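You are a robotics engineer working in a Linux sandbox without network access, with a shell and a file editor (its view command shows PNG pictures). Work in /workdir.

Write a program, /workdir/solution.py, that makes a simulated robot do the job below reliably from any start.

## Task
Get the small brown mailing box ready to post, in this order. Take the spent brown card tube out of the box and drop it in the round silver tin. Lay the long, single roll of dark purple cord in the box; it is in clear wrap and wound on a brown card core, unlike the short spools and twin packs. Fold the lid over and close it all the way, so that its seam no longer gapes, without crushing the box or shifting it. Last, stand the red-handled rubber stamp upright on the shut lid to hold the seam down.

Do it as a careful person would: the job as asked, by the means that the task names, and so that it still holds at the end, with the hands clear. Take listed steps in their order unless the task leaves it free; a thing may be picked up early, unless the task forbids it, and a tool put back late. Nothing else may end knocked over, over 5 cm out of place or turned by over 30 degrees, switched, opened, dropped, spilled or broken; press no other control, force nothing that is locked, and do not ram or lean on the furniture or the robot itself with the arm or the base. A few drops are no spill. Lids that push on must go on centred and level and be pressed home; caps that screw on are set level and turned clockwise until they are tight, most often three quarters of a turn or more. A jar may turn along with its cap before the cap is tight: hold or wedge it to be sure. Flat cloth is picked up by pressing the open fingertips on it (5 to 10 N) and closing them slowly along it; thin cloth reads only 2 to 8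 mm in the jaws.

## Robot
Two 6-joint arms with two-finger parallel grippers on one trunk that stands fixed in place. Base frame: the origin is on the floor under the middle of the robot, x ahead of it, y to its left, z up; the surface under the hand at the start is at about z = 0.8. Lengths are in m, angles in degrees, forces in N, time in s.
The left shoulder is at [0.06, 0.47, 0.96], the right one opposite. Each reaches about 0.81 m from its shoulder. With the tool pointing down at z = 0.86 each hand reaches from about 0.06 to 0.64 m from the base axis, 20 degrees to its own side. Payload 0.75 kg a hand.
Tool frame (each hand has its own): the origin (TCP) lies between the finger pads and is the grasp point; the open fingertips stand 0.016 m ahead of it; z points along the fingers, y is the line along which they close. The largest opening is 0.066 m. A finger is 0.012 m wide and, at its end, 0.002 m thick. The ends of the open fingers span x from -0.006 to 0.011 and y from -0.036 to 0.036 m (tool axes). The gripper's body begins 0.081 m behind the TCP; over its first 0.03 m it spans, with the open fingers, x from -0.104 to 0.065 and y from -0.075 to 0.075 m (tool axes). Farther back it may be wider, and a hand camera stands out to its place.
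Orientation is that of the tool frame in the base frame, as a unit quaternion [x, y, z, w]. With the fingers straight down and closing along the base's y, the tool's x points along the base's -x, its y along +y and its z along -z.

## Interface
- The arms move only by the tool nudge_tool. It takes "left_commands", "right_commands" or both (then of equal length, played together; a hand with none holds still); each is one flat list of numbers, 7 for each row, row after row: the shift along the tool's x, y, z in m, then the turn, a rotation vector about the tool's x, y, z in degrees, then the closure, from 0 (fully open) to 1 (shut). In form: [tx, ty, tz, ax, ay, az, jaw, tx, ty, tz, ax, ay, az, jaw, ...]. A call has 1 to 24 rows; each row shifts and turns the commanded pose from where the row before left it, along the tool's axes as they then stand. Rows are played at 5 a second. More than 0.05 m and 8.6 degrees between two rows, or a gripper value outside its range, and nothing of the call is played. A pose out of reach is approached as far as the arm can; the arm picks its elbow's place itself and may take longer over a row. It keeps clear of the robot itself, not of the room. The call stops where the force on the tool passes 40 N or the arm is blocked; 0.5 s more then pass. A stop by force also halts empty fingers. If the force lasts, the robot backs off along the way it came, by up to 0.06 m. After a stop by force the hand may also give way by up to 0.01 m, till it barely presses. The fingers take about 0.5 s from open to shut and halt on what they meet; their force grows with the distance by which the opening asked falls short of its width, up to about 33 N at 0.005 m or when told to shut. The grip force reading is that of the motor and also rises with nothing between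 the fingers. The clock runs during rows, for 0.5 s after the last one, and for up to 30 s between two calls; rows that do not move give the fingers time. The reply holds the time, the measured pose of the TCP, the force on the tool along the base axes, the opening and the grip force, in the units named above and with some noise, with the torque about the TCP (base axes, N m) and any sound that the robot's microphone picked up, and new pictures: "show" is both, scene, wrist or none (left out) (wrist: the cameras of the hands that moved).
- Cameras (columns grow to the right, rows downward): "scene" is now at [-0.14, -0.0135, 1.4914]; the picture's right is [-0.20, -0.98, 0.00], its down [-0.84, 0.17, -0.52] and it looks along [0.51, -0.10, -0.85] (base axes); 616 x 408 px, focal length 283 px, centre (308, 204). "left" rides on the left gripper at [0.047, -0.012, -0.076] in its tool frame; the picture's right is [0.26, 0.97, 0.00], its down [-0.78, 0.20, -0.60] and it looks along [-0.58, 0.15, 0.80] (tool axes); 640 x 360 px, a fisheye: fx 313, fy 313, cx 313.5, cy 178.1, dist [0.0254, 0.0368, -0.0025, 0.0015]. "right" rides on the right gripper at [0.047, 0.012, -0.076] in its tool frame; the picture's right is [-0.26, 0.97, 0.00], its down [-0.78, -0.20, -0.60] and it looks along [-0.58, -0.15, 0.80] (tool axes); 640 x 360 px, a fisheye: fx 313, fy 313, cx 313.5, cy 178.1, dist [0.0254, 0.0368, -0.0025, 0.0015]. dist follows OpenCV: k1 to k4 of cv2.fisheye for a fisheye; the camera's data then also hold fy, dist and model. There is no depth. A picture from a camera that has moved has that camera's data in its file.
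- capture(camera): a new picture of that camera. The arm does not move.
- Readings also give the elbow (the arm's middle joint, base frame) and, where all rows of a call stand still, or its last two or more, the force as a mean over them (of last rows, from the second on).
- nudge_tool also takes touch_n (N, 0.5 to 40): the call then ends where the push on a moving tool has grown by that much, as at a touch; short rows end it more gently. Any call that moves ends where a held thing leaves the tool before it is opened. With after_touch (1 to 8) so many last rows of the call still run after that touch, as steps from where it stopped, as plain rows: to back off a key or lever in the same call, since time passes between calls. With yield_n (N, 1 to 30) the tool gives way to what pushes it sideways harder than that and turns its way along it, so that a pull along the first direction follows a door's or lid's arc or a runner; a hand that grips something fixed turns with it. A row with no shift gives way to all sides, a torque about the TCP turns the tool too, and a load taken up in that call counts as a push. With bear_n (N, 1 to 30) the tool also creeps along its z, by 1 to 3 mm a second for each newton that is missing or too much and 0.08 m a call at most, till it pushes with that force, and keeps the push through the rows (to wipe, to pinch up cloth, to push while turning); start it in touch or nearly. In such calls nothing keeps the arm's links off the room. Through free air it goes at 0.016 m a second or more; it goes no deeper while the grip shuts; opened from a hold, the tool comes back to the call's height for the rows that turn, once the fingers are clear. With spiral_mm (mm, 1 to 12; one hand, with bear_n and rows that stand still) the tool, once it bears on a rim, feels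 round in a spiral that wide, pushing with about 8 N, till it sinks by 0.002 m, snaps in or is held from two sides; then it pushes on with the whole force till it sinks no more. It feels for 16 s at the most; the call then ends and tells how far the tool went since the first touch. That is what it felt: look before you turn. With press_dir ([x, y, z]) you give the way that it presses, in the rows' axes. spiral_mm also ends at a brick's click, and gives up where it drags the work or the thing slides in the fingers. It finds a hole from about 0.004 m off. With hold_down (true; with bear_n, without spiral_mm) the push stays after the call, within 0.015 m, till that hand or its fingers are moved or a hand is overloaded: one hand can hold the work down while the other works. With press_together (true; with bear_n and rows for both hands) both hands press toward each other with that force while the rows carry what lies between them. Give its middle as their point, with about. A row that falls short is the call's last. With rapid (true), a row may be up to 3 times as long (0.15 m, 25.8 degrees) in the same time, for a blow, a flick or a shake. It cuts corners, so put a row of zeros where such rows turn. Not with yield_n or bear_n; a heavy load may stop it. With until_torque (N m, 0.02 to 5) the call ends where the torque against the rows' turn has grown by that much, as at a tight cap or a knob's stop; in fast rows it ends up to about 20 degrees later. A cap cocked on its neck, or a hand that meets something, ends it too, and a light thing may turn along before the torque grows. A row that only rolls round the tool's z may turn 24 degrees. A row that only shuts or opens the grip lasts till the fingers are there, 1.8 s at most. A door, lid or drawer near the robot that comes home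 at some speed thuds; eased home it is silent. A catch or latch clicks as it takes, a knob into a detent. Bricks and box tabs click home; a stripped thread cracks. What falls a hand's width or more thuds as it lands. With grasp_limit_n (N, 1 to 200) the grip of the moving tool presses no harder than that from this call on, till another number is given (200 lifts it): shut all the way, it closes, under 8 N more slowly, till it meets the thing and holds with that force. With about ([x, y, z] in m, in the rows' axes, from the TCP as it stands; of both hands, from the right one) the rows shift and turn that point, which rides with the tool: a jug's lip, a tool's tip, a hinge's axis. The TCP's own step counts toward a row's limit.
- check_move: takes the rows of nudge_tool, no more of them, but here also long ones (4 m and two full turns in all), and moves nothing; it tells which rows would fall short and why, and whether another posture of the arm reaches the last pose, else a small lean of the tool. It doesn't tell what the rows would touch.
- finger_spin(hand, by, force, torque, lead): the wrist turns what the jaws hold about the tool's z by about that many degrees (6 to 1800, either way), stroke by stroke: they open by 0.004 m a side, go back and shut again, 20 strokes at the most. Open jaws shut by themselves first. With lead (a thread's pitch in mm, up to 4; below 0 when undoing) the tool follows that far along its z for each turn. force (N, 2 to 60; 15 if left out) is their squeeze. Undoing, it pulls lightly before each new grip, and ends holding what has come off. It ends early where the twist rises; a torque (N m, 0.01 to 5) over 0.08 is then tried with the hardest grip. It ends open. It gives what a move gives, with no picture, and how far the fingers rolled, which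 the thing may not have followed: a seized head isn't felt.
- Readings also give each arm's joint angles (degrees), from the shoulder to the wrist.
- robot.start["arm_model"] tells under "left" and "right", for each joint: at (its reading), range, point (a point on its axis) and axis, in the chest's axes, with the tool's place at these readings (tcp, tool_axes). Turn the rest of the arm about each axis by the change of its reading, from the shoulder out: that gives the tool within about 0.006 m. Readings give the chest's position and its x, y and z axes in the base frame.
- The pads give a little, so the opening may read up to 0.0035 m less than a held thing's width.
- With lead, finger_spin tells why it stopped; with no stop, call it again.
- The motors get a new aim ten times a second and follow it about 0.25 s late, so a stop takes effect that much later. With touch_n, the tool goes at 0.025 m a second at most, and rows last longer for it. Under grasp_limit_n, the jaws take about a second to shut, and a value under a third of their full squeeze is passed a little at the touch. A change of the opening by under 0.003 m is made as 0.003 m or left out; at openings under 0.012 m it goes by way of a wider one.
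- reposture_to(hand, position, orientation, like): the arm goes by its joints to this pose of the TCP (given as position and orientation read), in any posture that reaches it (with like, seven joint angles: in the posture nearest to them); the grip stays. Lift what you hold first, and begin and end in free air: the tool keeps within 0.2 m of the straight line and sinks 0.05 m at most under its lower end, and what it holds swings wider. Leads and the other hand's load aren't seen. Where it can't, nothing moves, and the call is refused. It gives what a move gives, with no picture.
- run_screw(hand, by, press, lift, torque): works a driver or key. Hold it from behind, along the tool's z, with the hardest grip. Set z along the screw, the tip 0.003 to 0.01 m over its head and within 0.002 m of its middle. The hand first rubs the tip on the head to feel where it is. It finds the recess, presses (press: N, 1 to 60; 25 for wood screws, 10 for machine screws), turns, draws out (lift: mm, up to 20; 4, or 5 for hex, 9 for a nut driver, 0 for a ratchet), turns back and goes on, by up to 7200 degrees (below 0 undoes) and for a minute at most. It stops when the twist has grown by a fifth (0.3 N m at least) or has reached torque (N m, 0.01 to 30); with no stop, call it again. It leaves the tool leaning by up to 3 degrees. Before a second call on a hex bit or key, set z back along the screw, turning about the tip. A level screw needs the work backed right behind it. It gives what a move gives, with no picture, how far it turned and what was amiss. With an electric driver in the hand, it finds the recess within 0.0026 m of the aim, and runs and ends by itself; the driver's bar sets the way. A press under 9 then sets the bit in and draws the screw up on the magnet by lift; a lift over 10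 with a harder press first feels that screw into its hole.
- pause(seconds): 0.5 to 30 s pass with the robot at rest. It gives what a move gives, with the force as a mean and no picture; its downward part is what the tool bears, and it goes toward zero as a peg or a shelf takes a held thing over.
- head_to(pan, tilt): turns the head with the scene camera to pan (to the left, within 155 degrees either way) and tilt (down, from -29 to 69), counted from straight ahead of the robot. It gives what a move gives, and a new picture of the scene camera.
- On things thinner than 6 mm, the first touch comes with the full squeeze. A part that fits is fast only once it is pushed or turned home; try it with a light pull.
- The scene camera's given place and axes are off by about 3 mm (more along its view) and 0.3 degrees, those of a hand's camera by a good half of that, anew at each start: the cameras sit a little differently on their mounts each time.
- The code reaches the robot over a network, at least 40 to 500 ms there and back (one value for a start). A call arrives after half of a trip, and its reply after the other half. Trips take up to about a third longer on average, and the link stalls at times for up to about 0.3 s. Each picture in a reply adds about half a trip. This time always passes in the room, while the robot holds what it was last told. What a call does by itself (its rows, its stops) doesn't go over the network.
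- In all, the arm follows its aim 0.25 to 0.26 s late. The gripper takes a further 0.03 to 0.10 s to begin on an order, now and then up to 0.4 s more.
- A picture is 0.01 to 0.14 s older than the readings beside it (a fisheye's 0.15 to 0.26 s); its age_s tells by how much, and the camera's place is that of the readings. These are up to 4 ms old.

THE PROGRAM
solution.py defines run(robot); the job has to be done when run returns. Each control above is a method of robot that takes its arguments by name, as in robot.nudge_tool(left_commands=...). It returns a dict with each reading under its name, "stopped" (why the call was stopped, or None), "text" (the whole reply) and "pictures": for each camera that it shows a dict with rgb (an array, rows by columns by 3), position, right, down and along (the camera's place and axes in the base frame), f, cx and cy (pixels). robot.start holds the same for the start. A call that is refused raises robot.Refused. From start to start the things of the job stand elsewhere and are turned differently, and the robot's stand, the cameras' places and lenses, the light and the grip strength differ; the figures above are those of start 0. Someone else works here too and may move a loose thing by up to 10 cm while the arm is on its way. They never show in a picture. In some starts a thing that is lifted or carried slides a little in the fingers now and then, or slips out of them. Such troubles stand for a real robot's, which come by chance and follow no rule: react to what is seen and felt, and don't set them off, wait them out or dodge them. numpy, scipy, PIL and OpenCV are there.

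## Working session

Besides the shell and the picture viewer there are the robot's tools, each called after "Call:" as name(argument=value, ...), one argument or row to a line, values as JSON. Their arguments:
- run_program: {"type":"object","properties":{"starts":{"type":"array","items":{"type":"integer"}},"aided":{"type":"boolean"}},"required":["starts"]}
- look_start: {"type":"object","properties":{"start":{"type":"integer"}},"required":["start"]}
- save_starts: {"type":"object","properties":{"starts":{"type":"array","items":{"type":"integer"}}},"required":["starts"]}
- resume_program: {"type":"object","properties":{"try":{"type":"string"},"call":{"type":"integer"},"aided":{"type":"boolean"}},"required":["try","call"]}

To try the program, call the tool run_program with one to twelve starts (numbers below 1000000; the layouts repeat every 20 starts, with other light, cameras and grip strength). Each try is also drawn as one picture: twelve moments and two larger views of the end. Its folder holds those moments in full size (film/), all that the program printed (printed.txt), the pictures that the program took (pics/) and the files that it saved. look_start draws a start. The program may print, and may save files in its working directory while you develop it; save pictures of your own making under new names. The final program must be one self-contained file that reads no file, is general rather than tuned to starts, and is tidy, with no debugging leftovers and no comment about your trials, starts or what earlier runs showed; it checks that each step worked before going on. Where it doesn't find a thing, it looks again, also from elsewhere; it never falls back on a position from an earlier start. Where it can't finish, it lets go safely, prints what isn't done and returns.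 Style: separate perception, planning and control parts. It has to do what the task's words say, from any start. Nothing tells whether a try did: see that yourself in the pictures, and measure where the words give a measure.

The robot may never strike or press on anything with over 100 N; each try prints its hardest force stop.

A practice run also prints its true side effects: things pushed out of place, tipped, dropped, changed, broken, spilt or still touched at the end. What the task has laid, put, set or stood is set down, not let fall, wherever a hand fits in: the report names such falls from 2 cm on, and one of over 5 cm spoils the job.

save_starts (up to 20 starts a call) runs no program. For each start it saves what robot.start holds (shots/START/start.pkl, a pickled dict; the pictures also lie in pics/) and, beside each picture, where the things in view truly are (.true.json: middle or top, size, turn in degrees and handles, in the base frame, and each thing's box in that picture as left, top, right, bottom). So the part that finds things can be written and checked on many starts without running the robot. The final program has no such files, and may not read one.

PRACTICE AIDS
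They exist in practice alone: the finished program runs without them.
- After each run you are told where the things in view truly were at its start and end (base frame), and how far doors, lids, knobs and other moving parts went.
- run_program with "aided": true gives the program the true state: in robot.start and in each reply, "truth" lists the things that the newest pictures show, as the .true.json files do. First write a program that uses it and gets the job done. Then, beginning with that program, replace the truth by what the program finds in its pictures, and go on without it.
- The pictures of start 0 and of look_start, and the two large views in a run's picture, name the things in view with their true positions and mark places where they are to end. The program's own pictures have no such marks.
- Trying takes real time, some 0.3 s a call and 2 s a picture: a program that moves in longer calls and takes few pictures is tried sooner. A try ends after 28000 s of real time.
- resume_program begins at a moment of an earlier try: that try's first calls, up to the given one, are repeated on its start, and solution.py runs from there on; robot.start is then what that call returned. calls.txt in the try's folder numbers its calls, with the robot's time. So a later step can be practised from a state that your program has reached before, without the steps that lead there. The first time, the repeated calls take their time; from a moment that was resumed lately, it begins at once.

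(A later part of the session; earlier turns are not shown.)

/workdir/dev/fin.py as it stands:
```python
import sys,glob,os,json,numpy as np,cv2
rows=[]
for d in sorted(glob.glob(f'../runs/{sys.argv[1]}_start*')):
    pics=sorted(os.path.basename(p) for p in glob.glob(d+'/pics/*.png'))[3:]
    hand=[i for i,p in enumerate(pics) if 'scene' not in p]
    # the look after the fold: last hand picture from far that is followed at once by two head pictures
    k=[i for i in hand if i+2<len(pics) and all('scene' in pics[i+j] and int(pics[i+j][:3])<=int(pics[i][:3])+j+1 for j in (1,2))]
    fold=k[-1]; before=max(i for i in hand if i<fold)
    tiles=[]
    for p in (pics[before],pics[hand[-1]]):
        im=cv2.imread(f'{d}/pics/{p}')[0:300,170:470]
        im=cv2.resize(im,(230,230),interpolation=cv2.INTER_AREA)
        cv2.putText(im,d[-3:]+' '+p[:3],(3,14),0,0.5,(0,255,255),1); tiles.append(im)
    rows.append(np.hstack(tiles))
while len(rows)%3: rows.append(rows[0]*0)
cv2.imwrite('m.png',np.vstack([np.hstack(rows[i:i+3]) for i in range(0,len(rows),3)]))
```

View /workdir/dev/m.png

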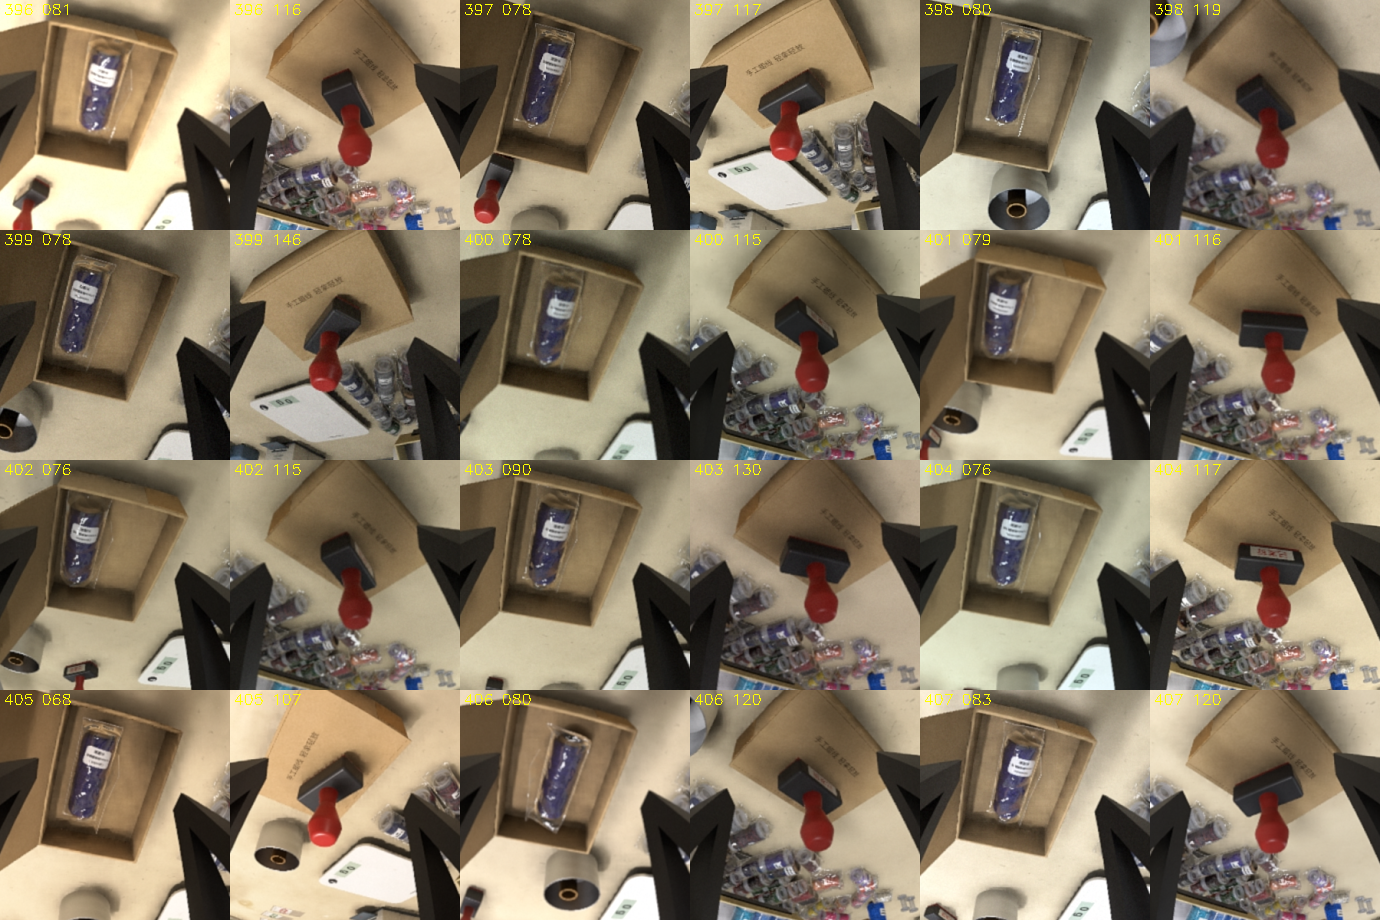

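Call:
run_program(
  starts=[408,409,410,411,412,413,414,415,416,417,418,419],
)

```text
start 408: the program ran to its end; ended at 249 s after 95 calls; force stops 0; side effects: none; picture: runs/087_start408/film.png
truly, at the start (base frame, m): spent card core middle [0.39, 0.1, 0.825], turned -90.0 degrees; scrap tin top [0.444, -0.169, 0.804], turned 177.0 degrees; wrapped purple cone middle [0.444, 0.276, 0.815], turned -90.0 degrees; mailing box top [0.39, 0.1, 0.804], turned 90.0 degrees; mailing box lid middle [0.318, 0.1, 0.901], turned to 110.0 degrees (shut 0.0, open 115.0); rubber stamp middle [0.266, -0.222, 0.839], turned 49.0 degrees; mailing box top top [0.314, 0.1, 0.905], turned 90.0 degrees; scrap tin middle [0.444, -0.169, 0.825], turned 177.0 degrees; kraft mailing box middle [0.39, 0.1, 0.821], turned 90.0 degrees; whale-fall blue cord spool middle [0.603, 0.189, 0.922], turned -90.0 degrees; jade blue cord spool middle [0.603, 0.159, 0.922], turned -90.0 degrees; prussian blue cord spool middle [0.603, 0.218, 0.922], turned -90.0 degrees; iceland blue cord spool middle [0.603, 0.248, 0.922], turned -90.0 degrees; moonlight blue cord spool middle [0.632, 0.188, 0.956], turned -90.0 degrees; wave blue cord spool middle [0.632, 0.218, 0.956], turned -90.0 degrees; kraft sample tray middle [0.62, 0.18, 0.944], turned -90.0 degrees
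truly, at the end (base frame, m): spent card core middle [0.437, -0.172, 0.825], turned -155.0 degrees; scrap tin top [0.444, -0.169, 0.804], turned 177.0 degrees; mailing box top [0.394, 0.097, 0.804], turned 90.0 degrees; mailing box lid middle [0.403, 0.097, 0.842], turned to -0.0 degrees (shut 0.0, open 115.0); rubber stamp middle [0.41, 0.09, 0.883], turned 168.0 degrees; mailing box top top [0.409, 0.097, 0.844], turned 90.0 degrees; sponge middle [0.32, -0.5, 0.816]; spray bottle trigger middle [0.388, -0.707, 1.025], turned to -0.0 degrees (shut 0.0, open 20.0); spray bottle middle [0.42, -0.725, 0.935], turned -30.0 degrees; wrapped lilac spool middle [0.527, 0.391, 0.814], turned 174.0 degrees; wrapped coral spool middle [0.538, 0.436, 0.814], turned 72.0 degrees; red cord sample sachet middle [0.55, -0.465, 0.801], turned -86.0 degrees; green cord sample sachet middle [0.54, -0.545, 0.801], turned -96.0 degrees; wrapped ivory spool middle [0.554, 0.543, 0.814], turned 46.0 degrees; scrap tin middle [0.444, -0.169, 0.825], turned 177.0 degrees; blossom twin pack middle [0.585, 0.489, 0.814], turned -52.0 degrees
truly, parts that move: mailing box lid turns from 0 (shut) to 115 (open) degrees: 110 at the start, -0 to 110.2 on the way, -0 at the end; bench scale tare button slides from 0 (shut) to 2 (open) mm: -0 at the start, -0 to -0 on the way, -0 at the end; spray bottle trigger turns from 0 (shut) to 20 (open) degrees: -0 at the start, -0 to -0 on the way, -0 at the end; printer power switch turns from -12 (shut) to 12 (open) degrees: -12 at the start, -12 to -12 on the way, -12 at the end
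The box is ready to post.

start 409: the program ran to its end; ended at 236 s after 97 calls; force stops 0; side effects: none; picture: runs/087_start409/film.png
truly, at the start (base frame, m): spent card core middle [0.39, 0.1, 0.825], turned -90.0 degrees; scrap tin top [0.448, -0.101, 0.804], turned 16.0 degrees; wrapped purple cone middle [0.444, 0.276, 0.815], turned -90.0 degrees; mailing box top [0.39, 0.1, 0.804], turned 90.0 degrees; mailing box lid middle [0.318, 0.1, 0.901], turned to 110.0 degrees (shut 0.0, open 115.0); rubber stamp middle [0.288, -0.133, 0.839], turned 130.0 degrees; mailing box top top [0.314, 0.1, 0.905], turned 90.0 degrees; scrap tin middle [0.448, -0.101, 0.825], turned 16.0 degrees; kraft mailing box middle [0.39, 0.1, 0.821], turned 90.0 degrees; bench scale tare button middle [0.544, -0.155, 0.819], slid to -0.0 (shut 0.0, open 0.002); prussian blue cord spool middle [0.603, 0.218, 0.922], turned -90.0 degrees; whale-fall blue cord spool middle [0.603, 0.189, 0.922], turned -90.0 degrees; iceland blue cord spool middle [0.603, 0.248, 0.922], turned -90.0 degrees; jade blue cord spool middle [0.603, 0.159, 0.922], turned -90.0 degrees; wave blue cord spool middle [0.632, 0.218, 0.956], turned -90.0 degrees; moonlight blue cord spool middle [0.632, 0.188, 0.956], turned -90.0 degrees
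truly, at the end (base frame, m): spent card core middle [0.455, -0.095, 0.826], turned -154.0 degrees; mailing box top [0.394, 0.098, 0.804], turned 90.0 degrees; mailing box lid middle [0.403, 0.098, 0.842], turned to -0.0 degrees (shut 0.0, open 115.0); rubber stamp middle [0.414, 0.093, 0.883], turned 160.0 degrees; mailing box top top [0.409, 0.098, 0.844], turned 90.0 degrees; sponge middle [0.32, -0.5, 0.816]; spray bottle trigger middle [0.388, -0.707, 1.025], turned to -0.0 degrees (shut 0.0, open 20.0); spray bottle middle [0.42, -0.725, 0.935], turned -30.0 degrees; wrapped lilac spool middle [0.527, 0.391, 0.814], turned 174.0 degrees; wrapped coral spool middle [0.538, 0.436, 0.814], turned 72.0 degrees; red cord sample sachet middle [0.55, -0.465, 0.801], turned -86.0 degrees; green cord sample sachet middle [0.54, -0.545, 0.801], turned -96.0 degrees; wrapped ivory spool middle [0.554, 0.543, 0.814], turned 46.0 degrees; blossom twin pack middle [0.585, 0.489, 0.814], turned -52.0 degrees; yellow cord sample sachet middle [0.55, -0.625, 0.801], turned -81.0 degrees
truly, parts that move: mailing box lid turns from 0 (shut) to 115 (open) degrees: 110 at the start, -0 to 110.1 on the way, -0 at the end; bench scale tare button slides from 0 (shut) to 2 (open) mm: -0 at the start, -0 to -0 on the way, -0 at the end; spray bottle trigger turns from 0 (shut) to 20 (open) degrees: -0 at the start, -0 to -0 on the way, -0 at the end
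The box is ready to post.

start 410: the program ran to its end; ended at 344 s after 132 calls; force stops 0; side effects: none; picture: runs/087_start410/film.png
truly, at the start (base frame, m): spent card core middle [0.39, 0.1, 0.825], turned -90.0 degrees; scrap tin top [0.442, -0.182, 0.804], turned 84.0 degrees; wrapped purple cone middle [0.444, 0.276, 0.815], turned -90.0 degrees; mailing box top [0.39, 0.1, 0.804], turned 90.0 degrees; mailing box lid middle [0.318, 0.1, 0.901], turned to 110.0 degrees (shut 0.0, open 115.0); rubber stamp middle [0.381, -0.069, 0.839], turned 18.0 degrees; mailing box top top [0.314, 0.1, 0.905], turned 90.0 degrees; kraft mailing box middle [0.39, 0.1, 0.821], turned 90.0 degrees; scrap tin middle [0.442, -0.182, 0.825], turned 84.0 degrees; bench scale tare button middle [0.544, -0.155, 0.819], slid to -0.0 (shut 0.0, open 0.002); navy twin pack middle [0.562, 0.04, 0.814], turned -93.0 degrees; prussian blue cord spool middle [0.603, 0.218, 0.922], turned -90.0 degrees; whale-fall blue cord spool middle [0.603, 0.189, 0.922], turned -90.0 degrees; iceland blue cord spool middle [0.603, 0.248, 0.922], turned -90.0 degrees; jade blue cord spool middle [0.603, 0.159, 0.922], turned -90.0 degrees; wave blue cord spool middle [0.632, 0.218, 0.956], turned -90.0 degrees
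truly, at the end (base frame, m): spent card core middle [0.436, -0.183, 0.825], turned -105.0 degrees; mailing box top [0.391, 0.099, 0.804], turned 90.0 degrees; mailing box lid middle [0.401, 0.099, 0.842], turned to -0.0 degrees (shut 0.0, open 115.0); rubber stamp middle [0.408, 0.098, 0.883], turned 32.0 degrees; mailing box top top [0.406, 0.099, 0.844], turned 90.0 degrees; sponge middle [0.32, -0.5, 0.816]; spray bottle trigger middle [0.388, -0.707, 1.025], turned to -0.0 degrees (shut 0.0, open 20.0); spray bottle middle [0.42, -0.725, 0.935], turned -30.0 degrees; wrapped lilac spool middle [0.527, 0.391, 0.814], turned 174.0 degrees; wrapped coral spool middle [0.538, 0.436, 0.814], turned 72.0 degrees; red cord sample sachet middle [0.55, -0.465, 0.801], turned -86.0 degrees; green cord sample sachet middle [0.54, -0.545, 0.801], turned -96.0 degrees; wrapped ivory spool middle [0.554, 0.543, 0.814], turned 46.0 degrees; scrap tin middle [0.442, -0.182, 0.825], turned 84.0 degrees; yellow cord sample sachet middle [0.55, -0.625, 0.801], turned -81.0 degrees; empty bobbin middle [0.535, 0.645, 0.822], turned 110.0 degrees
truly, parts that move: mailing box lid turns from 0 (shut) to 115 (open) degrees: 110 at the start, -0 to 114.8 on the way, -0 at the end; bench scale tare button slides from 0 (shut) to 2 (open) mm: -0 at the start, -0 to -0 on the way, -0 at the end; spray bottle trigger turns from 0 (shut) to 20 (open) degrees: -0 at the start, -0 to -0 on the way, -0 at the end; printer power switch turns from -12 (shut) to 12 (open) degrees: -12 at the start, -12 to -12 on the way, -12 at the end
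The box is ready to post.

start 411: the program ran to its end; ended at 241 s after 90 calls; force stops 0; side effects: none; picture: runs/087_start411/film.png
truly, at the start (base frame, m): spent card core middle [0.39, 0.0, 0.825], turned -90.0 degrees; scrap tin top [0.374, -0.141, 0.804], turned 151.0 degrees; wrapped purple cone middle [0.444, 0.176, 0.815], turned -90.0 degrees; mailing box top [0.39, 0.0, 0.804], turned 90.0 degrees; mailing box lid middle [0.318, 0.0, 0.901], turned to 110.0 degrees (shut 0.0, open 115.0); rubber stamp middle [0.259, -0.251, 0.839], turned -40.0 degrees; mailing box top top [0.314, 0.0, 0.905], turned 90.0 degrees; scrap tin middle [0.374, -0.141, 0.825], turned 151.0 degrees; kraft mailing box middle [0.39, 0.0, 0.821], turned 90.0 degrees; bench scale tare button middle [0.544, -0.255, 0.819], slid to -0.0 (shut 0.0, open 0.002); whale-fall blue cord spool middle [0.603, 0.089, 0.922], turned -90.0 degrees; prussian blue cord spool middle [0.603, 0.118, 0.922], turned -90.0 degrees; jade blue cord spool middle [0.603, 0.059, 0.922], turned -90.0 degrees; iceland blue cord spool middle [0.603, 0.148, 0.922], turned -90.0 degrees; kraft sample tray middle [0.62, 0.08, 0.944], turned -90.0 degrees; moonlight blue cord spool middle [0.632, 0.088, 0.956], turned -90.0 degrees
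truly, at the end (base frame, m): spent card core middle [0.37, -0.144, 0.825], turned -166.0 degrees; scrap tin top [0.374, -0.141, 0.804], turned 151.0 degrees; wrapped purple cone middle [0.389, 0.006, 0.819], turned -179.0 degrees; mailing box top [0.392, 0.001, 0.804], turned 90.0 degrees; mailing box lid middle [0.401, 0.001, 0.842], turned to -0.0 degrees (shut 0.0, open 115.0); rubber stamp middle [0.412, 0.005, 0.883], turned -26.0 degrees; mailing box top top [0.407, 0.001, 0.844], turned 90.0 degrees; sponge middle [0.32, -0.6, 0.816]; spray bottle trigger middle [0.388, -0.807, 1.025], turned to -0.0 degrees (shut 0.0, open 20.0); empty bobbin middle [0.525, 0.59, 0.822], turned 70.0 degrees; wrapped ivory spool middle [0.554, 0.444, 0.814], turned 46.0 degrees; wrapped coral spool middle [0.538, 0.336, 0.814], turned 72.0 degrees; scrap tin middle [0.374, -0.141, 0.825], turned 151.0 degrees; wrapped lilac spool middle [0.527, 0.292, 0.814], turned 174.0 degrees; red cord sample sachet middle [0.55, -0.565, 0.801], turned -86.0 degrees; blue cord cone middle [0.605, 0.5, 0.862], turned -90.0 degrees
truly, parts that move: mailing box lid turns from 0 (shut) to 115 (open) degrees: 110 at the start, -0 to 110.3 on the way, -0 at the end; bench scale tare button slides from 0 (shut) to 2 (open) mm: -0 at the start, -0 to -0 on the way, -0 at the end; spray bottle trigger turns from 0 (shut) to 20 (open) degrees: -0 at the start, -0 to -0 on the way, -0 at the end
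The box is ready to post.

start 412: the program ran to its end; ended at 262 s after 100 calls; force stops 0; side effects: none; picture: runs/087_start412/film.png
truly, at the start (base frame, m): spent card core middle [0.39, 0.0, 0.825], turned -90.0 degrees; scrap tin top [0.463, -0.249, 0.804], turned 11.0 degrees; wrapped purple cone middle [0.444, 0.176, 0.815], turned -90.0 degrees; mailing box top [0.39, 0.0, 0.804], turned 90.0 degrees; mailing box lid middle [0.318, 0.0, 0.901], turned to 110.0 degrees (shut 0.0, open 115.0); rubber stamp middle [0.344, -0.172, 0.839], turned 25.0 degrees; mailing box top top [0.314, 0.0, 0.905], turned 90.0 degrees; kraft mailing box middle [0.39, 0.0, 0.821], turned 90.0 degrees; scrap tin middle [0.463, -0.249, 0.825], turned 11.0 degrees; whale-fall blue cord spool middle [0.603, 0.089, 0.922], turned -90.0 degrees; jade blue cord spool middle [0.603, 0.059, 0.922], turned -90.0 degrees; prussian blue cord spool middle [0.603, 0.118, 0.922], turned -90.0 degrees; iceland blue cord spool middle [0.603, 0.148, 0.922], turned -90.0 degrees; kraft sample tray middle [0.62, 0.08, 0.944], turned -90.0 degrees; moonlight blue cord spool middle [0.632, 0.088, 0.956], turned -90.0 degrees; wave blue cord spool middle [0.632, 0.118, 0.956], turned -90.0 degrees
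truly, at the end (base frame, m): spent card core middle [0.458, -0.251, 0.825], turned 179.0 degrees; scrap tin top [0.463, -0.249, 0.804], turned 11.0 degrees; mailing box top [0.392, 0.0, 0.804], turned 90.0 degrees; mailing box lid middle [0.401, 0.0, 0.842], turned to -0.0 degrees (shut 0.0, open 115.0); rubber stamp middle [0.407, 0.004, 0.883], turned 39.0 degrees; mailing box top top [0.407, 0.0, 0.844], turned 90.0 degrees; sponge middle [0.32, -0.6, 0.816]; spray bottle trigger middle [0.388, -0.807, 1.025], turned to -0.0 degrees (shut 0.0, open 20.0); scrap tin middle [0.463, -0.249, 0.825], turned 11.0 degrees; wrapped ivory spool middle [0.554, 0.443, 0.814], turned 46.0 degrees; wrapped coral spool middle [0.538, 0.336, 0.814], turned 72.0 degrees; red cord sample sachet middle [0.55, -0.565, 0.801], turned -86.0 degrees; wrapped lilac spool middle [0.527, 0.291, 0.814], turned 174.0 degrees; blue cord cone middle [0.605, 0.5, 0.862], turned -90.0 degrees; green cord sample sachet middle [0.54, -0.645, 0.801], turned -96.0 degrees; blossom twin pack middle [0.585, 0.389, 0.814], turned -52.0 degrees
truly, parts that move: mailing box lid turns from 0 (shut) to 115 (open) degrees: 110 at the start, -0 to 110.1 on the way, -0 at the end; bench scale tare button slides from 0 (shut) to 2 (open) mm: -0 at the start, -0 to -0 on the way, -0 at the end; spray bottle trigger turns from 0 (shut) to 20 (open) degrees: -0 at the start, -0 to -0 on the way, -0 at the end
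The box is ready to post.

start 413: the program ran to its end; ended at 453 s after 181 calls; force stops 0; side effects: none; picture: runs/087_start413/film.png
truly, at the start (base frame, m): spent card core middle [0.39, 0.0, 0.825], turned -90.0 degrees; scrap tin top [0.463, -0.257, 0.804], turned 7.0 degrees; wrapped purple cone middle [0.444, 0.176, 0.815], turned -90.0 degrees; mailing box top [0.39, 0.0, 0.804], turned 90.0 degrees; mailing box lid middle [0.318, 0.0, 0.901], turned to 110.0 degrees (shut 0.0, open 115.0); rubber stamp middle [0.343, -0.354, 0.839], turned -114.0 degrees; mailing box top top [0.314, 0.0, 0.905], turned 90.0 degrees; kraft mailing box middle [0.39, 0.0, 0.821], turned 90.0 degrees; whale-fall blue cord spool middle [0.603, 0.089, 0.922], turned -90.0 degrees; jade blue cord spool middle [0.603, 0.059, 0.922], turned -90.0 degrees; prussian blue cord spool middle [0.603, 0.118, 0.922], turned -90.0 degrees; iceland blue cord spool middle [0.603, 0.148, 0.922], turned -90.0 degrees; kraft sample tray middle [0.62, 0.08, 0.944], turned -90.0 degrees; moonlight blue cord spool middle [0.632, 0.088, 0.956], turned -90.0 degrees; wave blue cord spool middle [0.632, 0.118, 0.956], turned -90.0 degrees; wrapped dusky rose spool middle [0.549, 0.158, 0.815], turned -17.0 degrees
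truly, at the end (base frame, m): spent card core middle [0.459, -0.259, 0.825], turned -179.0 degrees; scrap tin top [0.463, -0.257, 0.804], turned 7.0 degrees; wrapped purple cone middle [0.392, -0.004, 0.819], turned -3.0 degrees; mailing box top [0.39, 0.001, 0.804], turned 90.0 degrees; mailing box lid middle [0.399, 0.001, 0.842], turned to -0.0 degrees (shut 0.0, open 115.0); rubber stamp middle [0.411, -0.008, 0.883], turned -83.0 degrees; mailing box top top [0.405, 0.001, 0.844], turned 90.0 degrees; sponge middle [0.32, -0.6, 0.816]; scrap tin middle [0.463, -0.257, 0.825], turned 7.0 degrees; spray bottle trigger middle [0.388, -0.807, 1.025], turned to -0.0 degrees (shut 0.0, open 20.0); wrapped ivory spool middle [0.554, 0.444, 0.814], turned 46.0 degrees; wrapped coral spool middle [0.538, 0.336, 0.814], turned 72.0 degrees; wrapped lilac spool middle [0.527, 0.292, 0.814], turned 174.0 degrees; red cord sample sachet middle [0.55, -0.565, 0.801], turned -86.0 degrees; blue cord cone middle [0.605, 0.5, 0.862], turned -90.0 degrees; blossom twin pack middle [0.585, 0.389, 0.814], turned -52.0 degrees
truly, parts that move: mailing box lid turns from 0 (shut) to 115 (open) degrees: 110 at the start, -0 to 110.1 on the way, -0 at the end; bench scale tare button slides from 0 (shut) to 2 (open) mm: -0 at the start, -0 to -0 on the way, -0 at the end; spray bottle trigger turns from 0 (shut) to 20 (open) degrees: -0 at the start, -0 to -0 on the way, -0 at the end
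The box is ready to post.

start 414: the program ran to its end; ended at 237 s after 92 calls; force stops 0; side effects: none; picture: runs/087_start414/film.png
truly, at the start (base frame, m): spent card core middle [0.39, 0.0, 0.825], turned -90.0 degrees; scrap tin top [0.395, -0.237, 0.804], turned 3.0 degrees; wrapped purple cone middle [0.444, 0.176, 0.815], turned -90.0 degrees; mailing box top [0.39, 0.0, 0.804], turned 90.0 degrees; mailing box lid middle [0.318, 0.0, 0.901], turned to 110.0 degrees (shut 0.0, open 115.0); rubber stamp middle [0.451, -0.36, 0.839], turned 31.0 degrees; mailing box top top [0.314, 0.0, 0.905], turned 90.0 degrees; kraft mailing box middle [0.39, 0.0, 0.821], turned 90.0 degrees; scrap tin middle [0.395, -0.237, 0.825], turned 3.0 degrees; whale-fall blue cord spool middle [0.603, 0.089, 0.922], turned -90.0 degrees; prussian blue cord spool middle [0.603, 0.118, 0.922], turned -90.0 degrees; jade blue cord spool middle [0.603, 0.059, 0.922], turned -90.0 degrees; iceland blue cord spool middle [0.603, 0.148, 0.922], turned -90.0 degrees; kraft sample tray middle [0.62, 0.08, 0.944], turned -90.0 degrees; moonlight blue cord spool middle [0.632, 0.088, 0.956], turned -90.0 degrees; wave blue cord spool middle [0.632, 0.118, 0.956], turned -90.0 degrees
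truly, at the end (base frame, m): spent card core middle [0.391, -0.239, 0.825], turned -179.0 degrees; scrap tin top [0.395, -0.237, 0.804], turned 3.0 degrees; wrapped purple cone middle [0.388, -0.001, 0.818], turned -179.0 degrees; mailing box top [0.391, 0.001, 0.804], turned 90.0 degrees; mailing box lid middle [0.4, 0.002, 0.842], turned to -0.0 degrees (shut 0.0, open 115.0); rubber stamp middle [0.41, 0.001, 0.883], turned 76.0 degrees; mailing box top top [0.406, 0.002, 0.844], turned 90.0 degrees; sponge middle [0.32, -0.6, 0.816]; scrap tin middle [0.395, -0.237, 0.825], turned 3.0 degrees; spray bottle trigger middle [0.388, -0.807, 1.025], turned to -0.0 degrees (shut 0.0, open 20.0); empty bobbin middle [0.525, 0.59, 0.822], turned 70.0 degrees; wrapped ivory spool middle [0.554, 0.444, 0.814], turned 46.0 degrees; wrapped coral spool middle [0.538, 0.336, 0.814], turned 72.0 degrees; wrapped lilac spool middle [0.527, 0.292, 0.814], turned 174.0 degrees; red cord sample sachet middle [0.55, -0.565, 0.801], turned -86.0 degrees; blue cord cone middle [0.605, 0.5, 0.862], turned -90.0 degrees
truly, parts that move: mailing box lid turns from 0 (shut) to 115 (open) degrees: 110 at the start, -0 to 110.1 on the way, -0 at the end; bench scale tare button slides from 0 (shut) to 2 (open) mm: -0 at the start, -0 to -0 on the way, -0 at the end; spray bottle trigger turns from 0 (shut) to 20 (open) degrees: -0 at the start, -0 to -0 on the way, -0 at the end; printer power switch turns from -12 (shut) to 12 (open) degrees: -12 at the start, -12 to -12 on the way, -12 at the end; print button slides from 0 (shut) to 2 (open) mm: -0 at the start, -0 to -0 on the way, -0 at the end
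The box is ready to post.

start 415: the program ran to its end; ended at 271 s after 101 calls; force stops 0; side effects: none; picture: runs/087_start415/film.png
truly, at the start (base frame, m): spent card core middle [0.39, 0.05, 0.825], turned -90.0 degrees; scrap tin top [0.296, -0.128, 0.804], turned -77.0 degrees; wrapped purple cone middle [0.444, 0.226, 0.815], turned -90.0 degrees; mailing box top [0.39, 0.05, 0.804], turned 90.0 degrees; mailing box lid middle [0.318, 0.05, 0.901], turned to 110.0 degrees (shut 0.0, open 115.0); rubber stamp middle [0.394, -0.27, 0.839], turned 16.0 degrees; mailing box top top [0.314, 0.05, 0.905], turned 90.0 degrees; scrap tin middle [0.296, -0.128, 0.825], turned -77.0 degrees; kraft mailing box middle [0.39, 0.05, 0.821], turned 90.0 degrees; jade blue cord spool middle [0.603, 0.109, 0.922], turned -90.0 degrees; whale-fall blue cord spool middle [0.603, 0.139, 0.922], turned -90.0 degrees; prussian blue cord spool middle [0.603, 0.168, 0.922], turned -90.0 degrees; iceland blue cord spool middle [0.603, 0.198, 0.922], turned -90.0 degrees; kraft sample tray middle [0.62, 0.13, 0.944], turned -90.0 degrees; moonlight blue cord spool middle [0.632, 0.138, 0.956], turned -90.0 degrees; wrapped striped spool middle [0.557, 0.082, 0.813], turned -106.0 degrees
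truly, at the end (base frame, m): spent card core middle [0.298, -0.134, 0.825], turned -179.0 degrees; scrap tin top [0.296, -0.128, 0.804], turned -77.0 degrees; mailing box top [0.391, 0.051, 0.804], turned 90.0 degrees; mailing box lid middle [0.4, 0.051, 0.842], turned to -0.0 degrees (shut 0.0, open 115.0); rubber stamp middle [0.413, 0.056, 0.883], turned 63.0 degrees; mailing box top top [0.406, 0.051, 0.844], turned 90.0 degrees; sponge middle [0.32, -0.55, 0.816]; spray bottle trigger middle [0.388, -0.757, 1.025], turned to -0.0 degrees (shut 0.0, open 20.0); scrap tin middle [0.296, -0.128, 0.825], turned -77.0 degrees; wrapped coral spool middle [0.538, 0.386, 0.814], turned 72.0 degrees; wrapped lilac spool middle [0.527, 0.342, 0.814], turned 174.0 degrees; red cord sample sachet middle [0.55, -0.515, 0.801], turned -86.0 degrees; spray bottle middle [0.42, -0.775, 0.935], turned -30.0 degrees; wrapped ivory spool middle [0.554, 0.494, 0.814], turned 46.0 degrees; empty bobbin middle [0.535, 0.595, 0.822], turned 110.0 degrees; green cord sample sachet middle [0.54, -0.595, 0.801], turned -96.0 degrees
truly, parts that move: mailing box lid turns from 0 (shut) to 115 (open) degrees: 110 at the start, -0 to 110.1 on the way, -0 at the end; bench scale tare button slides from 0 (shut) to 2 (open) mm: -0 at the start, -0 to -0 on the way, -0 at the end; spray bottle trigger turns from 0 (shut) to 20 (open) degrees: -0 at the start, -0 to -0 on the way, -0 at the end; printer power switch turns from -12 (shut) to 12 (open) degrees: -12 at the start, -12 to -12 on the way, -12 at the end
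The box is ready to post.

start 416: the program ran to its end; ended at 261 s after 105 calls; force stops 0; side effects: none; picture: runs/087_start416/film.png
truly, at the start (base frame, m): spent card core middle [0.39, 0.0, 0.825], turned -90.0 degrees; scrap tin top [0.408, -0.288, 0.804], turned 116.0 degrees; wrapped purple cone middle [0.444, 0.176, 0.815], turned -90.0 degrees; mailing box top [0.39, 0.0, 0.804], turned 90.0 degrees; mailing box lid middle [0.318, 0.0, 0.901], turned to 110.0 degrees (shut 0.0, open 115.0); rubber stamp middle [0.329, -0.186, 0.839], turned -121.0 degrees; mailing box top top [0.314, 0.0, 0.905], turned 90.0 degrees; scrap tin middle [0.408, -0.288, 0.825], turned 116.0 degrees; kraft mailing box middle [0.39, 0.0, 0.821], turned 90.0 degrees; bench scale tare button middle [0.544, -0.255, 0.819], slid to -0.0 (shut 0.0, open 0.002); navy twin pack middle [0.562, -0.06, 0.814], turned -93.0 degrees; whale-fall blue cord spool middle [0.603, 0.089, 0.922], turned -90.0 degrees; prussian blue cord spool middle [0.603, 0.118, 0.922], turned -90.0 degrees; jade blue cord spool middle [0.603, 0.059, 0.922], turned -90.0 degrees; iceland blue cord spool middle [0.603, 0.148, 0.922], turned -90.0 degrees; moonlight blue cord spool middle [0.632, 0.088, 0.956], turned -90.0 degrees
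truly, at the end (base frame, m): spent card core middle [0.402, -0.29, 0.825], turned -178.0 degrees; scrap tin top [0.408, -0.288, 0.804], turned 116.0 degrees; mailing box top [0.394, 0.0, 0.804], turned 89.0 degrees; mailing box lid middle [0.403, 0.0, 0.842], turned to -0.0 degrees (shut 0.0, open 115.0); rubber stamp middle [0.407, 0.002, 0.883], turned -106.0 degrees; mailing box top top [0.409, 0.0, 0.844], turned 89.0 degrees; sponge middle [0.32, -0.6, 0.816]; scrap tin middle [0.408, -0.288, 0.825], turned 116.0 degrees; spray bottle trigger middle [0.388, -0.807, 1.025], turned to -0.0 degrees (shut 0.0, open 20.0); wrapped ivory spool middle [0.554, 0.443, 0.814], turned 46.0 degrees; wrapped coral spool middle [0.538, 0.336, 0.814], turned 72.0 degrees; wrapped lilac spool middle [0.527, 0.291, 0.814], turned 174.0 degrees; red cord sample sachet middle [0.55, -0.565, 0.801], turned -86.0 degrees; blue cord cone middle [0.605, 0.5, 0.862], turned -90.0 degrees; blossom twin pack middle [0.585, 0.389, 0.814], turned -52.0 degrees; green cord sample sachet middle [0.54, -0.645, 0.801], turned -96.0 degrees
truly, parts that move: mailing box lid turns from 0 (shut) to 115 (open) degrees: 110 at the start, -0 to 110.9 on the way, -0 at the end; bench scale tare button slides from 0 (shut) to 2 (open) mm: -0 at the start, -0 to -0 on the way, -0 at the end; spray bottle trigger turns from 0 (shut) to 20 (open) degrees: -0 at the start, -0 to -0 on the way, -0 at the end
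The box is ready to post.

start 417: the program ran to its end; ended at 236 s after 91 calls; force stops 0; side effects: none; picture: runs/087_start417/film.png
truly, at the start (base frame, m): spent card core middle [0.39, 0.05, 0.825], turned -90.0 degrees; scrap tin top [0.417, -0.159, 0.804], turned 1.0 degrees; wrapped purple cone middle [0.444, 0.226, 0.815], turned -90.0 degrees; mailing box top [0.39, 0.05, 0.804], turned 90.0 degrees; mailing box lid middle [0.318, 0.05, 0.901], turned to 110.0 degrees (shut 0.0, open 115.0); rubber stamp middle [0.346, -0.078, 0.839], turned 81.0 degrees; mailing box top top [0.314, 0.05, 0.905], turned 90.0 degrees; kraft mailing box middle [0.39, 0.05, 0.821], turned 90.0 degrees; scrap tin middle [0.417, -0.159, 0.825], turned 1.0 degrees; whale-fall blue cord spool middle [0.603, 0.139, 0.922], turned -90.0 degrees; prussian blue cord spool middle [0.603, 0.168, 0.922], turned -90.0 degrees; jade blue cord spool middle [0.603, 0.109, 0.922], turned -90.0 degrees; iceland blue cord spool middle [0.603, 0.198, 0.922], turned -90.0 degrees; moonlight blue cord spool middle [0.632, 0.138, 0.956], turned -90.0 degrees; kraft sample tray middle [0.62, 0.13, 0.944], turned -90.0 degrees; wave blue cord spool middle [0.632, 0.168, 0.956], turned -90.0 degrees
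truly, at the end (base frame, m): spent card core middle [0.408, -0.163, 0.825], turned -154.0 degrees; mailing box top [0.394, 0.049, 0.804], turned 90.0 degrees; mailing box lid middle [0.403, 0.049, 0.842], turned to -0.0 degrees (shut 0.0, open 115.0); rubber stamp middle [0.412, 0.045, 0.883], turned 95.0 degrees; mailing box top top [0.409, 0.049, 0.844], turned 90.0 degrees; sponge middle [0.32, -0.55, 0.816]; spray bottle trigger middle [0.388, -0.757, 1.025], turned to -0.0 degrees (shut 0.0, open 20.0); wrapped coral spool middle [0.538, 0.386, 0.814], turned 72.0 degrees; wrapped lilac spool middle [0.527, 0.341, 0.814], turned 174.0 degrees; wrapped ivory spool middle [0.554, 0.493, 0.814], turned 46.0 degrees; empty bobbin middle [0.535, 0.595, 0.822], turned 110.0 degrees; spray bottle middle [0.42, -0.775, 0.935], turned -30.0 degrees; red cord sample sachet middle [0.55, -0.515, 0.801], turned -86.0 degrees; empty bobbin middle [0.525, 0.64, 0.822], turned 70.0 degrees; green cord sample sachet middle [0.54, -0.595, 0.801], turned -96.0 degrees; scrap tin middle [0.417, -0.159, 0.825], turned 1.0 degrees
truly, parts that move: mailing box lid turns from 0 (shut) to 115 (open) degrees: 110 at the start, -0 to 110.1 on the way, -0 at the end; bench scale tare button slides from 0 (shut) to 2 (open) mm: -0 at the start, -0 to -0 on the way, -0 at the end; spray bottle trigger turns from 0 (shut) to 20 (open) degrees: -0 at the start, -0 to -0 on the way, -0 at the end
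The box is ready to post.

start 418: the program ran to its end; ended at 242 s after 95 calls; force stops 0; side effects: none; picture: runs/087_start418/film.png
truly, at the start (base frame, m): spent card core middle [0.39, 0.05, 0.825], turned -90.0 degrees; scrap tin top [0.421, -0.076, 0.804], turned 13.0 degrees; wrapped purple cone middle [0.444, 0.226, 0.815], turned -90.0 degrees; mailing box top [0.39, 0.05, 0.804], turned 90.0 degrees; mailing box lid middle [0.318, 0.05, 0.901], turned to 110.0 degrees (shut 0.0, open 115.0); rubber stamp middle [0.38, -0.212, 0.839], turned 82.0 degrees; mailing box top top [0.314, 0.05, 0.905], turned 90.0 degrees; kraft mailing box middle [0.39, 0.05, 0.821], turned 90.0 degrees; scrap tin middle [0.421, -0.076, 0.825], turned 13.0 degrees; jade blue cord spool middle [0.603, 0.109, 0.922], turned -90.0 degrees; whale-fall blue cord spool middle [0.603, 0.139, 0.922], turned -90.0 degrees; prussian blue cord spool middle [0.603, 0.168, 0.922], turned -90.0 degrees; iceland blue cord spool middle [0.603, 0.198, 0.922], turned -90.0 degrees; kraft sample tray middle [0.62, 0.13, 0.944], turned -90.0 degrees; moonlight blue cord spool middle [0.632, 0.138, 0.956], turned -90.0 degrees; wave blue cord spool middle [0.632, 0.168, 0.956], turned -90.0 degrees
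truly, at the end (base frame, m): spent card core middle [0.426, -0.078, 0.825], turned -41.0 degrees; scrap tin top [0.423, -0.075, 0.804], turned 13.0 degrees; mailing box top [0.392, 0.05, 0.804], turned 90.0 degrees; mailing box lid middle [0.402, 0.05, 0.842], turned to -0.0 degrees (shut 0.0, open 115.0); rubber stamp middle [0.409, 0.054, 0.883], turned 84.0 degrees; mailing box top top [0.407, 0.05, 0.844], turned 90.0 degrees; sponge middle [0.32, -0.55, 0.816]; spray bottle trigger middle [0.388, -0.757, 1.025], turned to -0.0 degrees (shut 0.0, open 20.0); wrapped coral spool middle [0.538, 0.386, 0.814], turned 72.0 degrees; wrapped lilac spool middle [0.527, 0.341, 0.814], turned 174.0 degrees; wrapped ivory spool middle [0.554, 0.493, 0.814], turned 46.0 degrees; red cord sample sachet middle [0.55, -0.515, 0.801], turned -86.0 degrees; spray bottle middle [0.42, -0.775, 0.935], turned -30.0 degrees; blossom twin pack middle [0.585, 0.439, 0.814], turned -52.0 degrees; green cord sample sachet middle [0.54, -0.595, 0.801], turned -96.0 degrees; blue cord cone middle [0.605, 0.55, 0.862], turned -90.0 degrees
truly, parts that move: mailing box lid turns from 0 (shut) to 115 (open) degrees: 110 at the start, -0 to 110.4 on the way, -0 at the end; bench scale tare button slides from 0 (shut) to 2 (open) mm: -0 at the start, -0 to -0 on the way, -0 at the end; spray bottle trigger turns from 0 (shut) to 20 (open) degrees: -0 at the start, -0 to -0 on the way, -0 at the end
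The box is ready to post.

start 419: the program ran to its end; ended at 244 s after 95 calls; force stops 0; side effects: none; picture: runs/087_start419/film.png
truly, at the start (base frame, m): spent card core middle [0.39, 0.05, 0.825], turned -90.0 degrees; scrap tin top [0.319, -0.092, 0.804], turned 7.0 degrees; wrapped purple cone middle [0.444, 0.226, 0.815], turned -90.0 degrees; mailing box lid middle [0.318, 0.05, 0.901], turned to 110.0 degrees (shut 0.0, open 115.0); rubber stamp middle [0.344, -0.358, 0.839], turned 59.0 degrees; mailing box top top [0.314, 0.05, 0.905], turned 90.0 degrees; scrap tin middle [0.319, -0.092, 0.825], turned 7.0 degrees; kraft mailing box middle [0.39, 0.05, 0.821], turned 90.0 degrees; jade blue cord spool middle [0.603, 0.109, 0.922], turned -90.0 degrees; whale-fall blue cord spool middle [0.603, 0.139, 0.922], turned -90.0 degrees; prussian blue cord spool middle [0.603, 0.168, 0.922], turned -90.0 degrees; iceland blue cord spool middle [0.603, 0.198, 0.922], turned -90.0 degrees; kraft sample tray middle [0.62, 0.13, 0.944], turned -90.0 degrees; bench scale tare button middle [0.544, -0.205, 0.819], slid to -0.0 (shut 0.0, open 0.002); moonlight blue cord spool middle [0.632, 0.138, 0.956], turned -90.0 degrees; wave blue cord spool middle [0.632, 0.168, 0.956], turned -90.0 degrees
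truly, at the end (base frame, m): spent card core middle [0.315, -0.095, 0.825], turned -123.0 degrees; scrap tin top [0.318, -0.091, 0.804], turned 8.0 degrees; mailing box top [0.391, 0.049, 0.804], turned 90.0 degrees; mailing box lid middle [0.4, 0.049, 0.842], turned to -0.0 degrees (shut 0.0, open 115.0); rubber stamp middle [0.408, 0.059, 0.883], turned 73.0 degrees; mailing box top top [0.406, 0.049, 0.844], turned 90.0 degrees; sponge middle [0.32, -0.55, 0.816]; spray bottle trigger middle [0.388, -0.757, 1.025], turned to -0.0 degrees (shut 0.0, open 20.0); wrapped coral spool middle [0.538, 0.386, 0.814], turned 72.0 degrees; wrapped lilac spool middle [0.527, 0.341, 0.814], turned 174.0 degrees; red cord sample sachet middle [0.55, -0.515, 0.801], turned -86.0 degrees; wrapped ivory spool middle [0.554, 0.493, 0.814], turned 46.0 degrees; spray bottle middle [0.42, -0.775, 0.935], turned -30.0 degrees; green cord sample sachet middle [0.54, -0.595, 0.801], turned -96.0 degrees; blossom twin pack middle [0.585, 0.439, 0.814], turned -52.0 degrees; blue cord cone middle [0.605, 0.55, 0.862], turned -90.0 degrees
truly, parts that move: mailing box lid turns from 0 (shut) to 115 (open) degrees: 110 at the start, -0 to 110.1 on the way, -0 at the end; bench scale tare button slides from 0 (shut) to 2 (open) mm: -0 at the start, -0 to -0 on the way, -0 at the end; spray bottle trigger turns from 0 (shut) to 20 (open) degrees: -0 at the start, -0 to -0 on the way, -0 at the end
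The box is ready to post.
```

```bash
cd /workdir/dev; python3 fin.py 087; grep -il "left the tool\|thud" ../runs/08[67]_*/calls.txt | head -30; head -20 ../runs/087_start413/calls.txt | cut -c1-200
```

```text
1 4.0 s nudge_tool
2 7.5 s nudge_tool
3 9.0 s head_to
4 30.2 s nudge_tool
5 31.1 s nudge_tool
6 32.5 s head_to
7 35.6 s nudge_tool
8 36.6 s nudge_tool
9 48.6 s nudge_tool
10 50.4 s nudge_tool
11 51.3 s nudge_tool
12 52.9 s nudge_tool
13 54.6 s nudge_tool
14 55.6 s nudge_tool
15 57.9 s nudge_tool
16 59.5 s nudge_tool
17 65.5 s nudge_tool
18 66.5 s nudge_tool
19 69.4 s nudge_tool
20 72.1 s nudge_tool
```

View /workdir/dev/m.png

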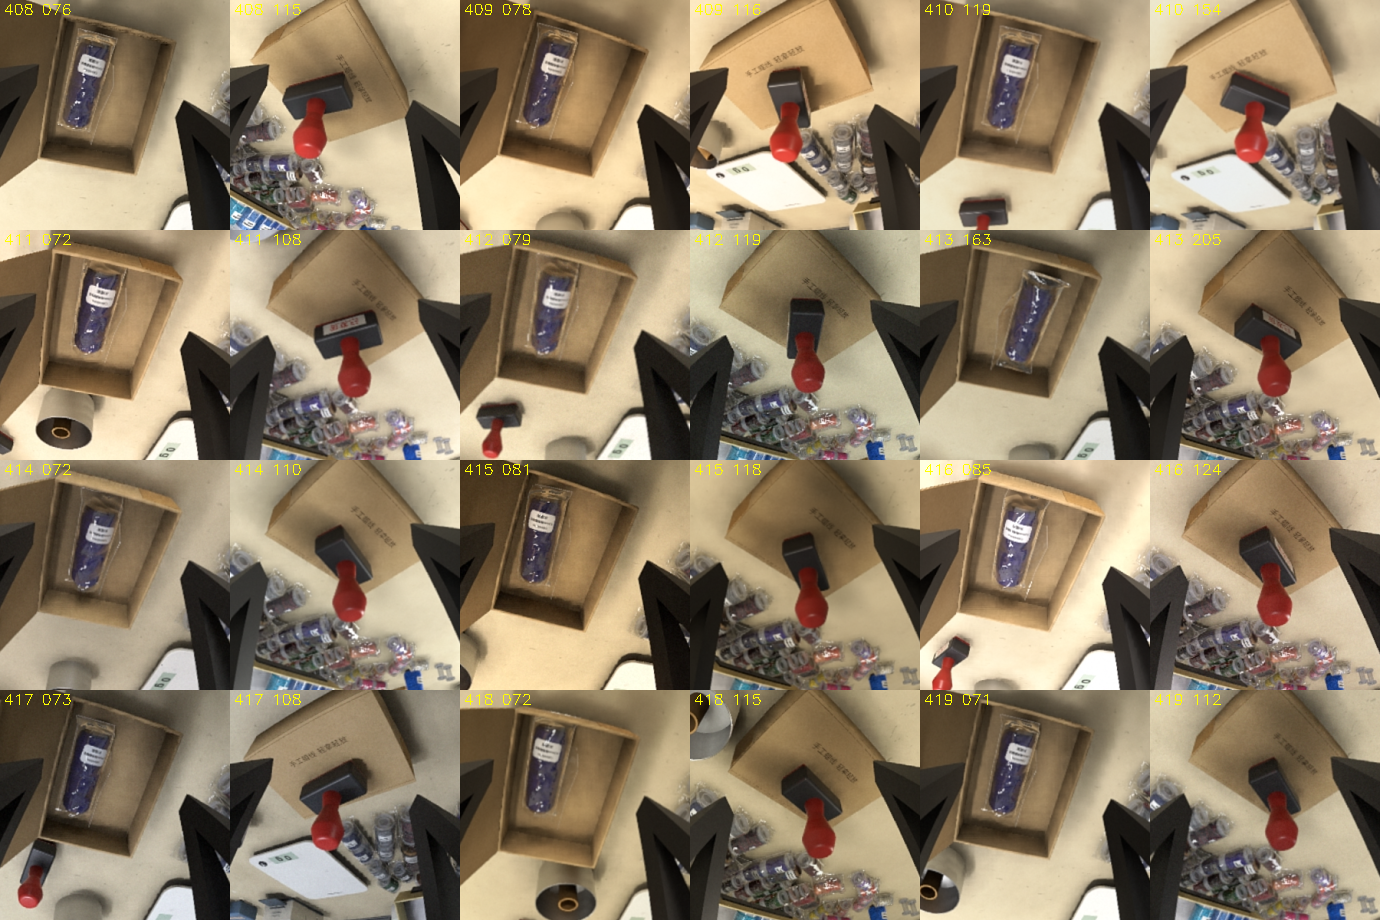

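```bash
cd /workdir/dev; cat mq.py; for r in 086_start399 087_start410 087_start413 086_start403; do echo $r; ls ../runs/$r/pics/*.png | xargs -n1 basename | sed 's/.png//' | tr '\n' ' '; echo; grep -c pause ../runs/$r/calls.txt; done; for d in ../runs/08[67]_*; do echo $(basename $d) $(grep -c pause $d/calls.txt) $(wc -l < $d/calls.txt); done
```

```text
import sys,cv2,numpy as np,glob
d=sys.argv[1]; ims=[]
for n in sys.argv[2:]:
    p=glob.glob(f'/workdir/runs/{d}/pics/{int(n):03d}_*.png')[0]
    im=cv2.resize(cv2.imread(p)[:,120:520],(350,315),interpolation=cv2.INTER_AREA); cv2.putText(im,p[-14:],(3,14),0,0.5,(0,0,255),1); ims.append(im)
while len(ims)%4: ims.append(ims[0]*0)
cv2.imwrite('/workdir/dev/m.png',np.vstack([np.hstack(ims[i:i+4]) for i in range(0,len(ims),4)]))
086_start399
000_left 000_right 000_scene 004_scene 008_right 009_scene 011_right 015_right 024_right 030_scene 031_scene 034_right 039_left 041_scene 043_left 047_left 066_left 067_scene 074_scene 075_scene 078_left 089_left 090_scene 091_scene 094_right 097_right 105_right 107_right 116_scene 118_scene 119_scene 122_right 126_left 135_left 146_left 
0
087_start410
000_left 000_right 000_scene 004_scene 007_right 008_scene 010_right 014_right 015_scene 016_scene 019_right 023_left 024_scene 028_left 037_left 044_scene 048_scene 049_scene 053_left 060_right 061_scene 062_scene 064_scene 067_right 071_right 078_right 085_scene 086_scene 089_right 093_left 095_left 111_left 112_scene 119_left 130_left 131_scene 132_scene 134_left 136_left 143_left 154_left 
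0
087_start413
000_left 000_right 000_scene 004_scene 007_right 008_scene 010_right 014_right 023_right 029_scene 030_scene 033_right 037_left 038_scene 041_left 044_left 059_scene 060_scene 063_left 066_left 076_scene 077_scene 080_left 083_left 109_scene 110_scene 113_left 115_left 124_left 138_scene 139_scene 141_left 143_left 154_left 155_scene 163_left 175_right 176_scene 177_scene 179_right 181_right 190_right 191_scene 193_right 194_scene 205_right 
3
086_start403
000_left 000_right 000_scene 004_scene 008_right 009_scene 011_right 015_right 027_right 035_scene 036_scene 039_right 046_left 047_scene 049_left 053_left 054_scene 055_scene 057_left 060_left 063_left 080_left 082_scene 090_left 103_right 104_scene 105_scene 107_right 109_right 120_right 130_right 
0
086_start396 0 96
086_start397 1 98
086_start398 0 100
086_start399 0 124
086_start400 0 97
086_start401 0 96
086_start402 1 98
086_start403 0 106
086_start404 0 98
086_start405 0 90
086_start406 1 101
086_start407 0 99
087_start408 0 95
087_start409 0 97
087_start410 0 132
087_start411 0 90
087_start412 1 100
087_start413 3 181
087_start414 0 92
087_start415 0 101
087_start416 0 105
087_start417 0 91
087_start418 1 95
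087_start419 0 95
```

```bash
cd /workdir/dev; python3 mq.py 087_start413 41 44 63 66 80 83 113 115 124 141 154 163; cp m.png m413.png; python3 mq.py 087_start410 10 14 19 28 37 53 60 67 71 78 89 93; cp m.png m410.png; python3 mq.py 086_start399 94 97 105 107 116 122 126 135; cp m.png m399.png
```

```text
(no output)
```

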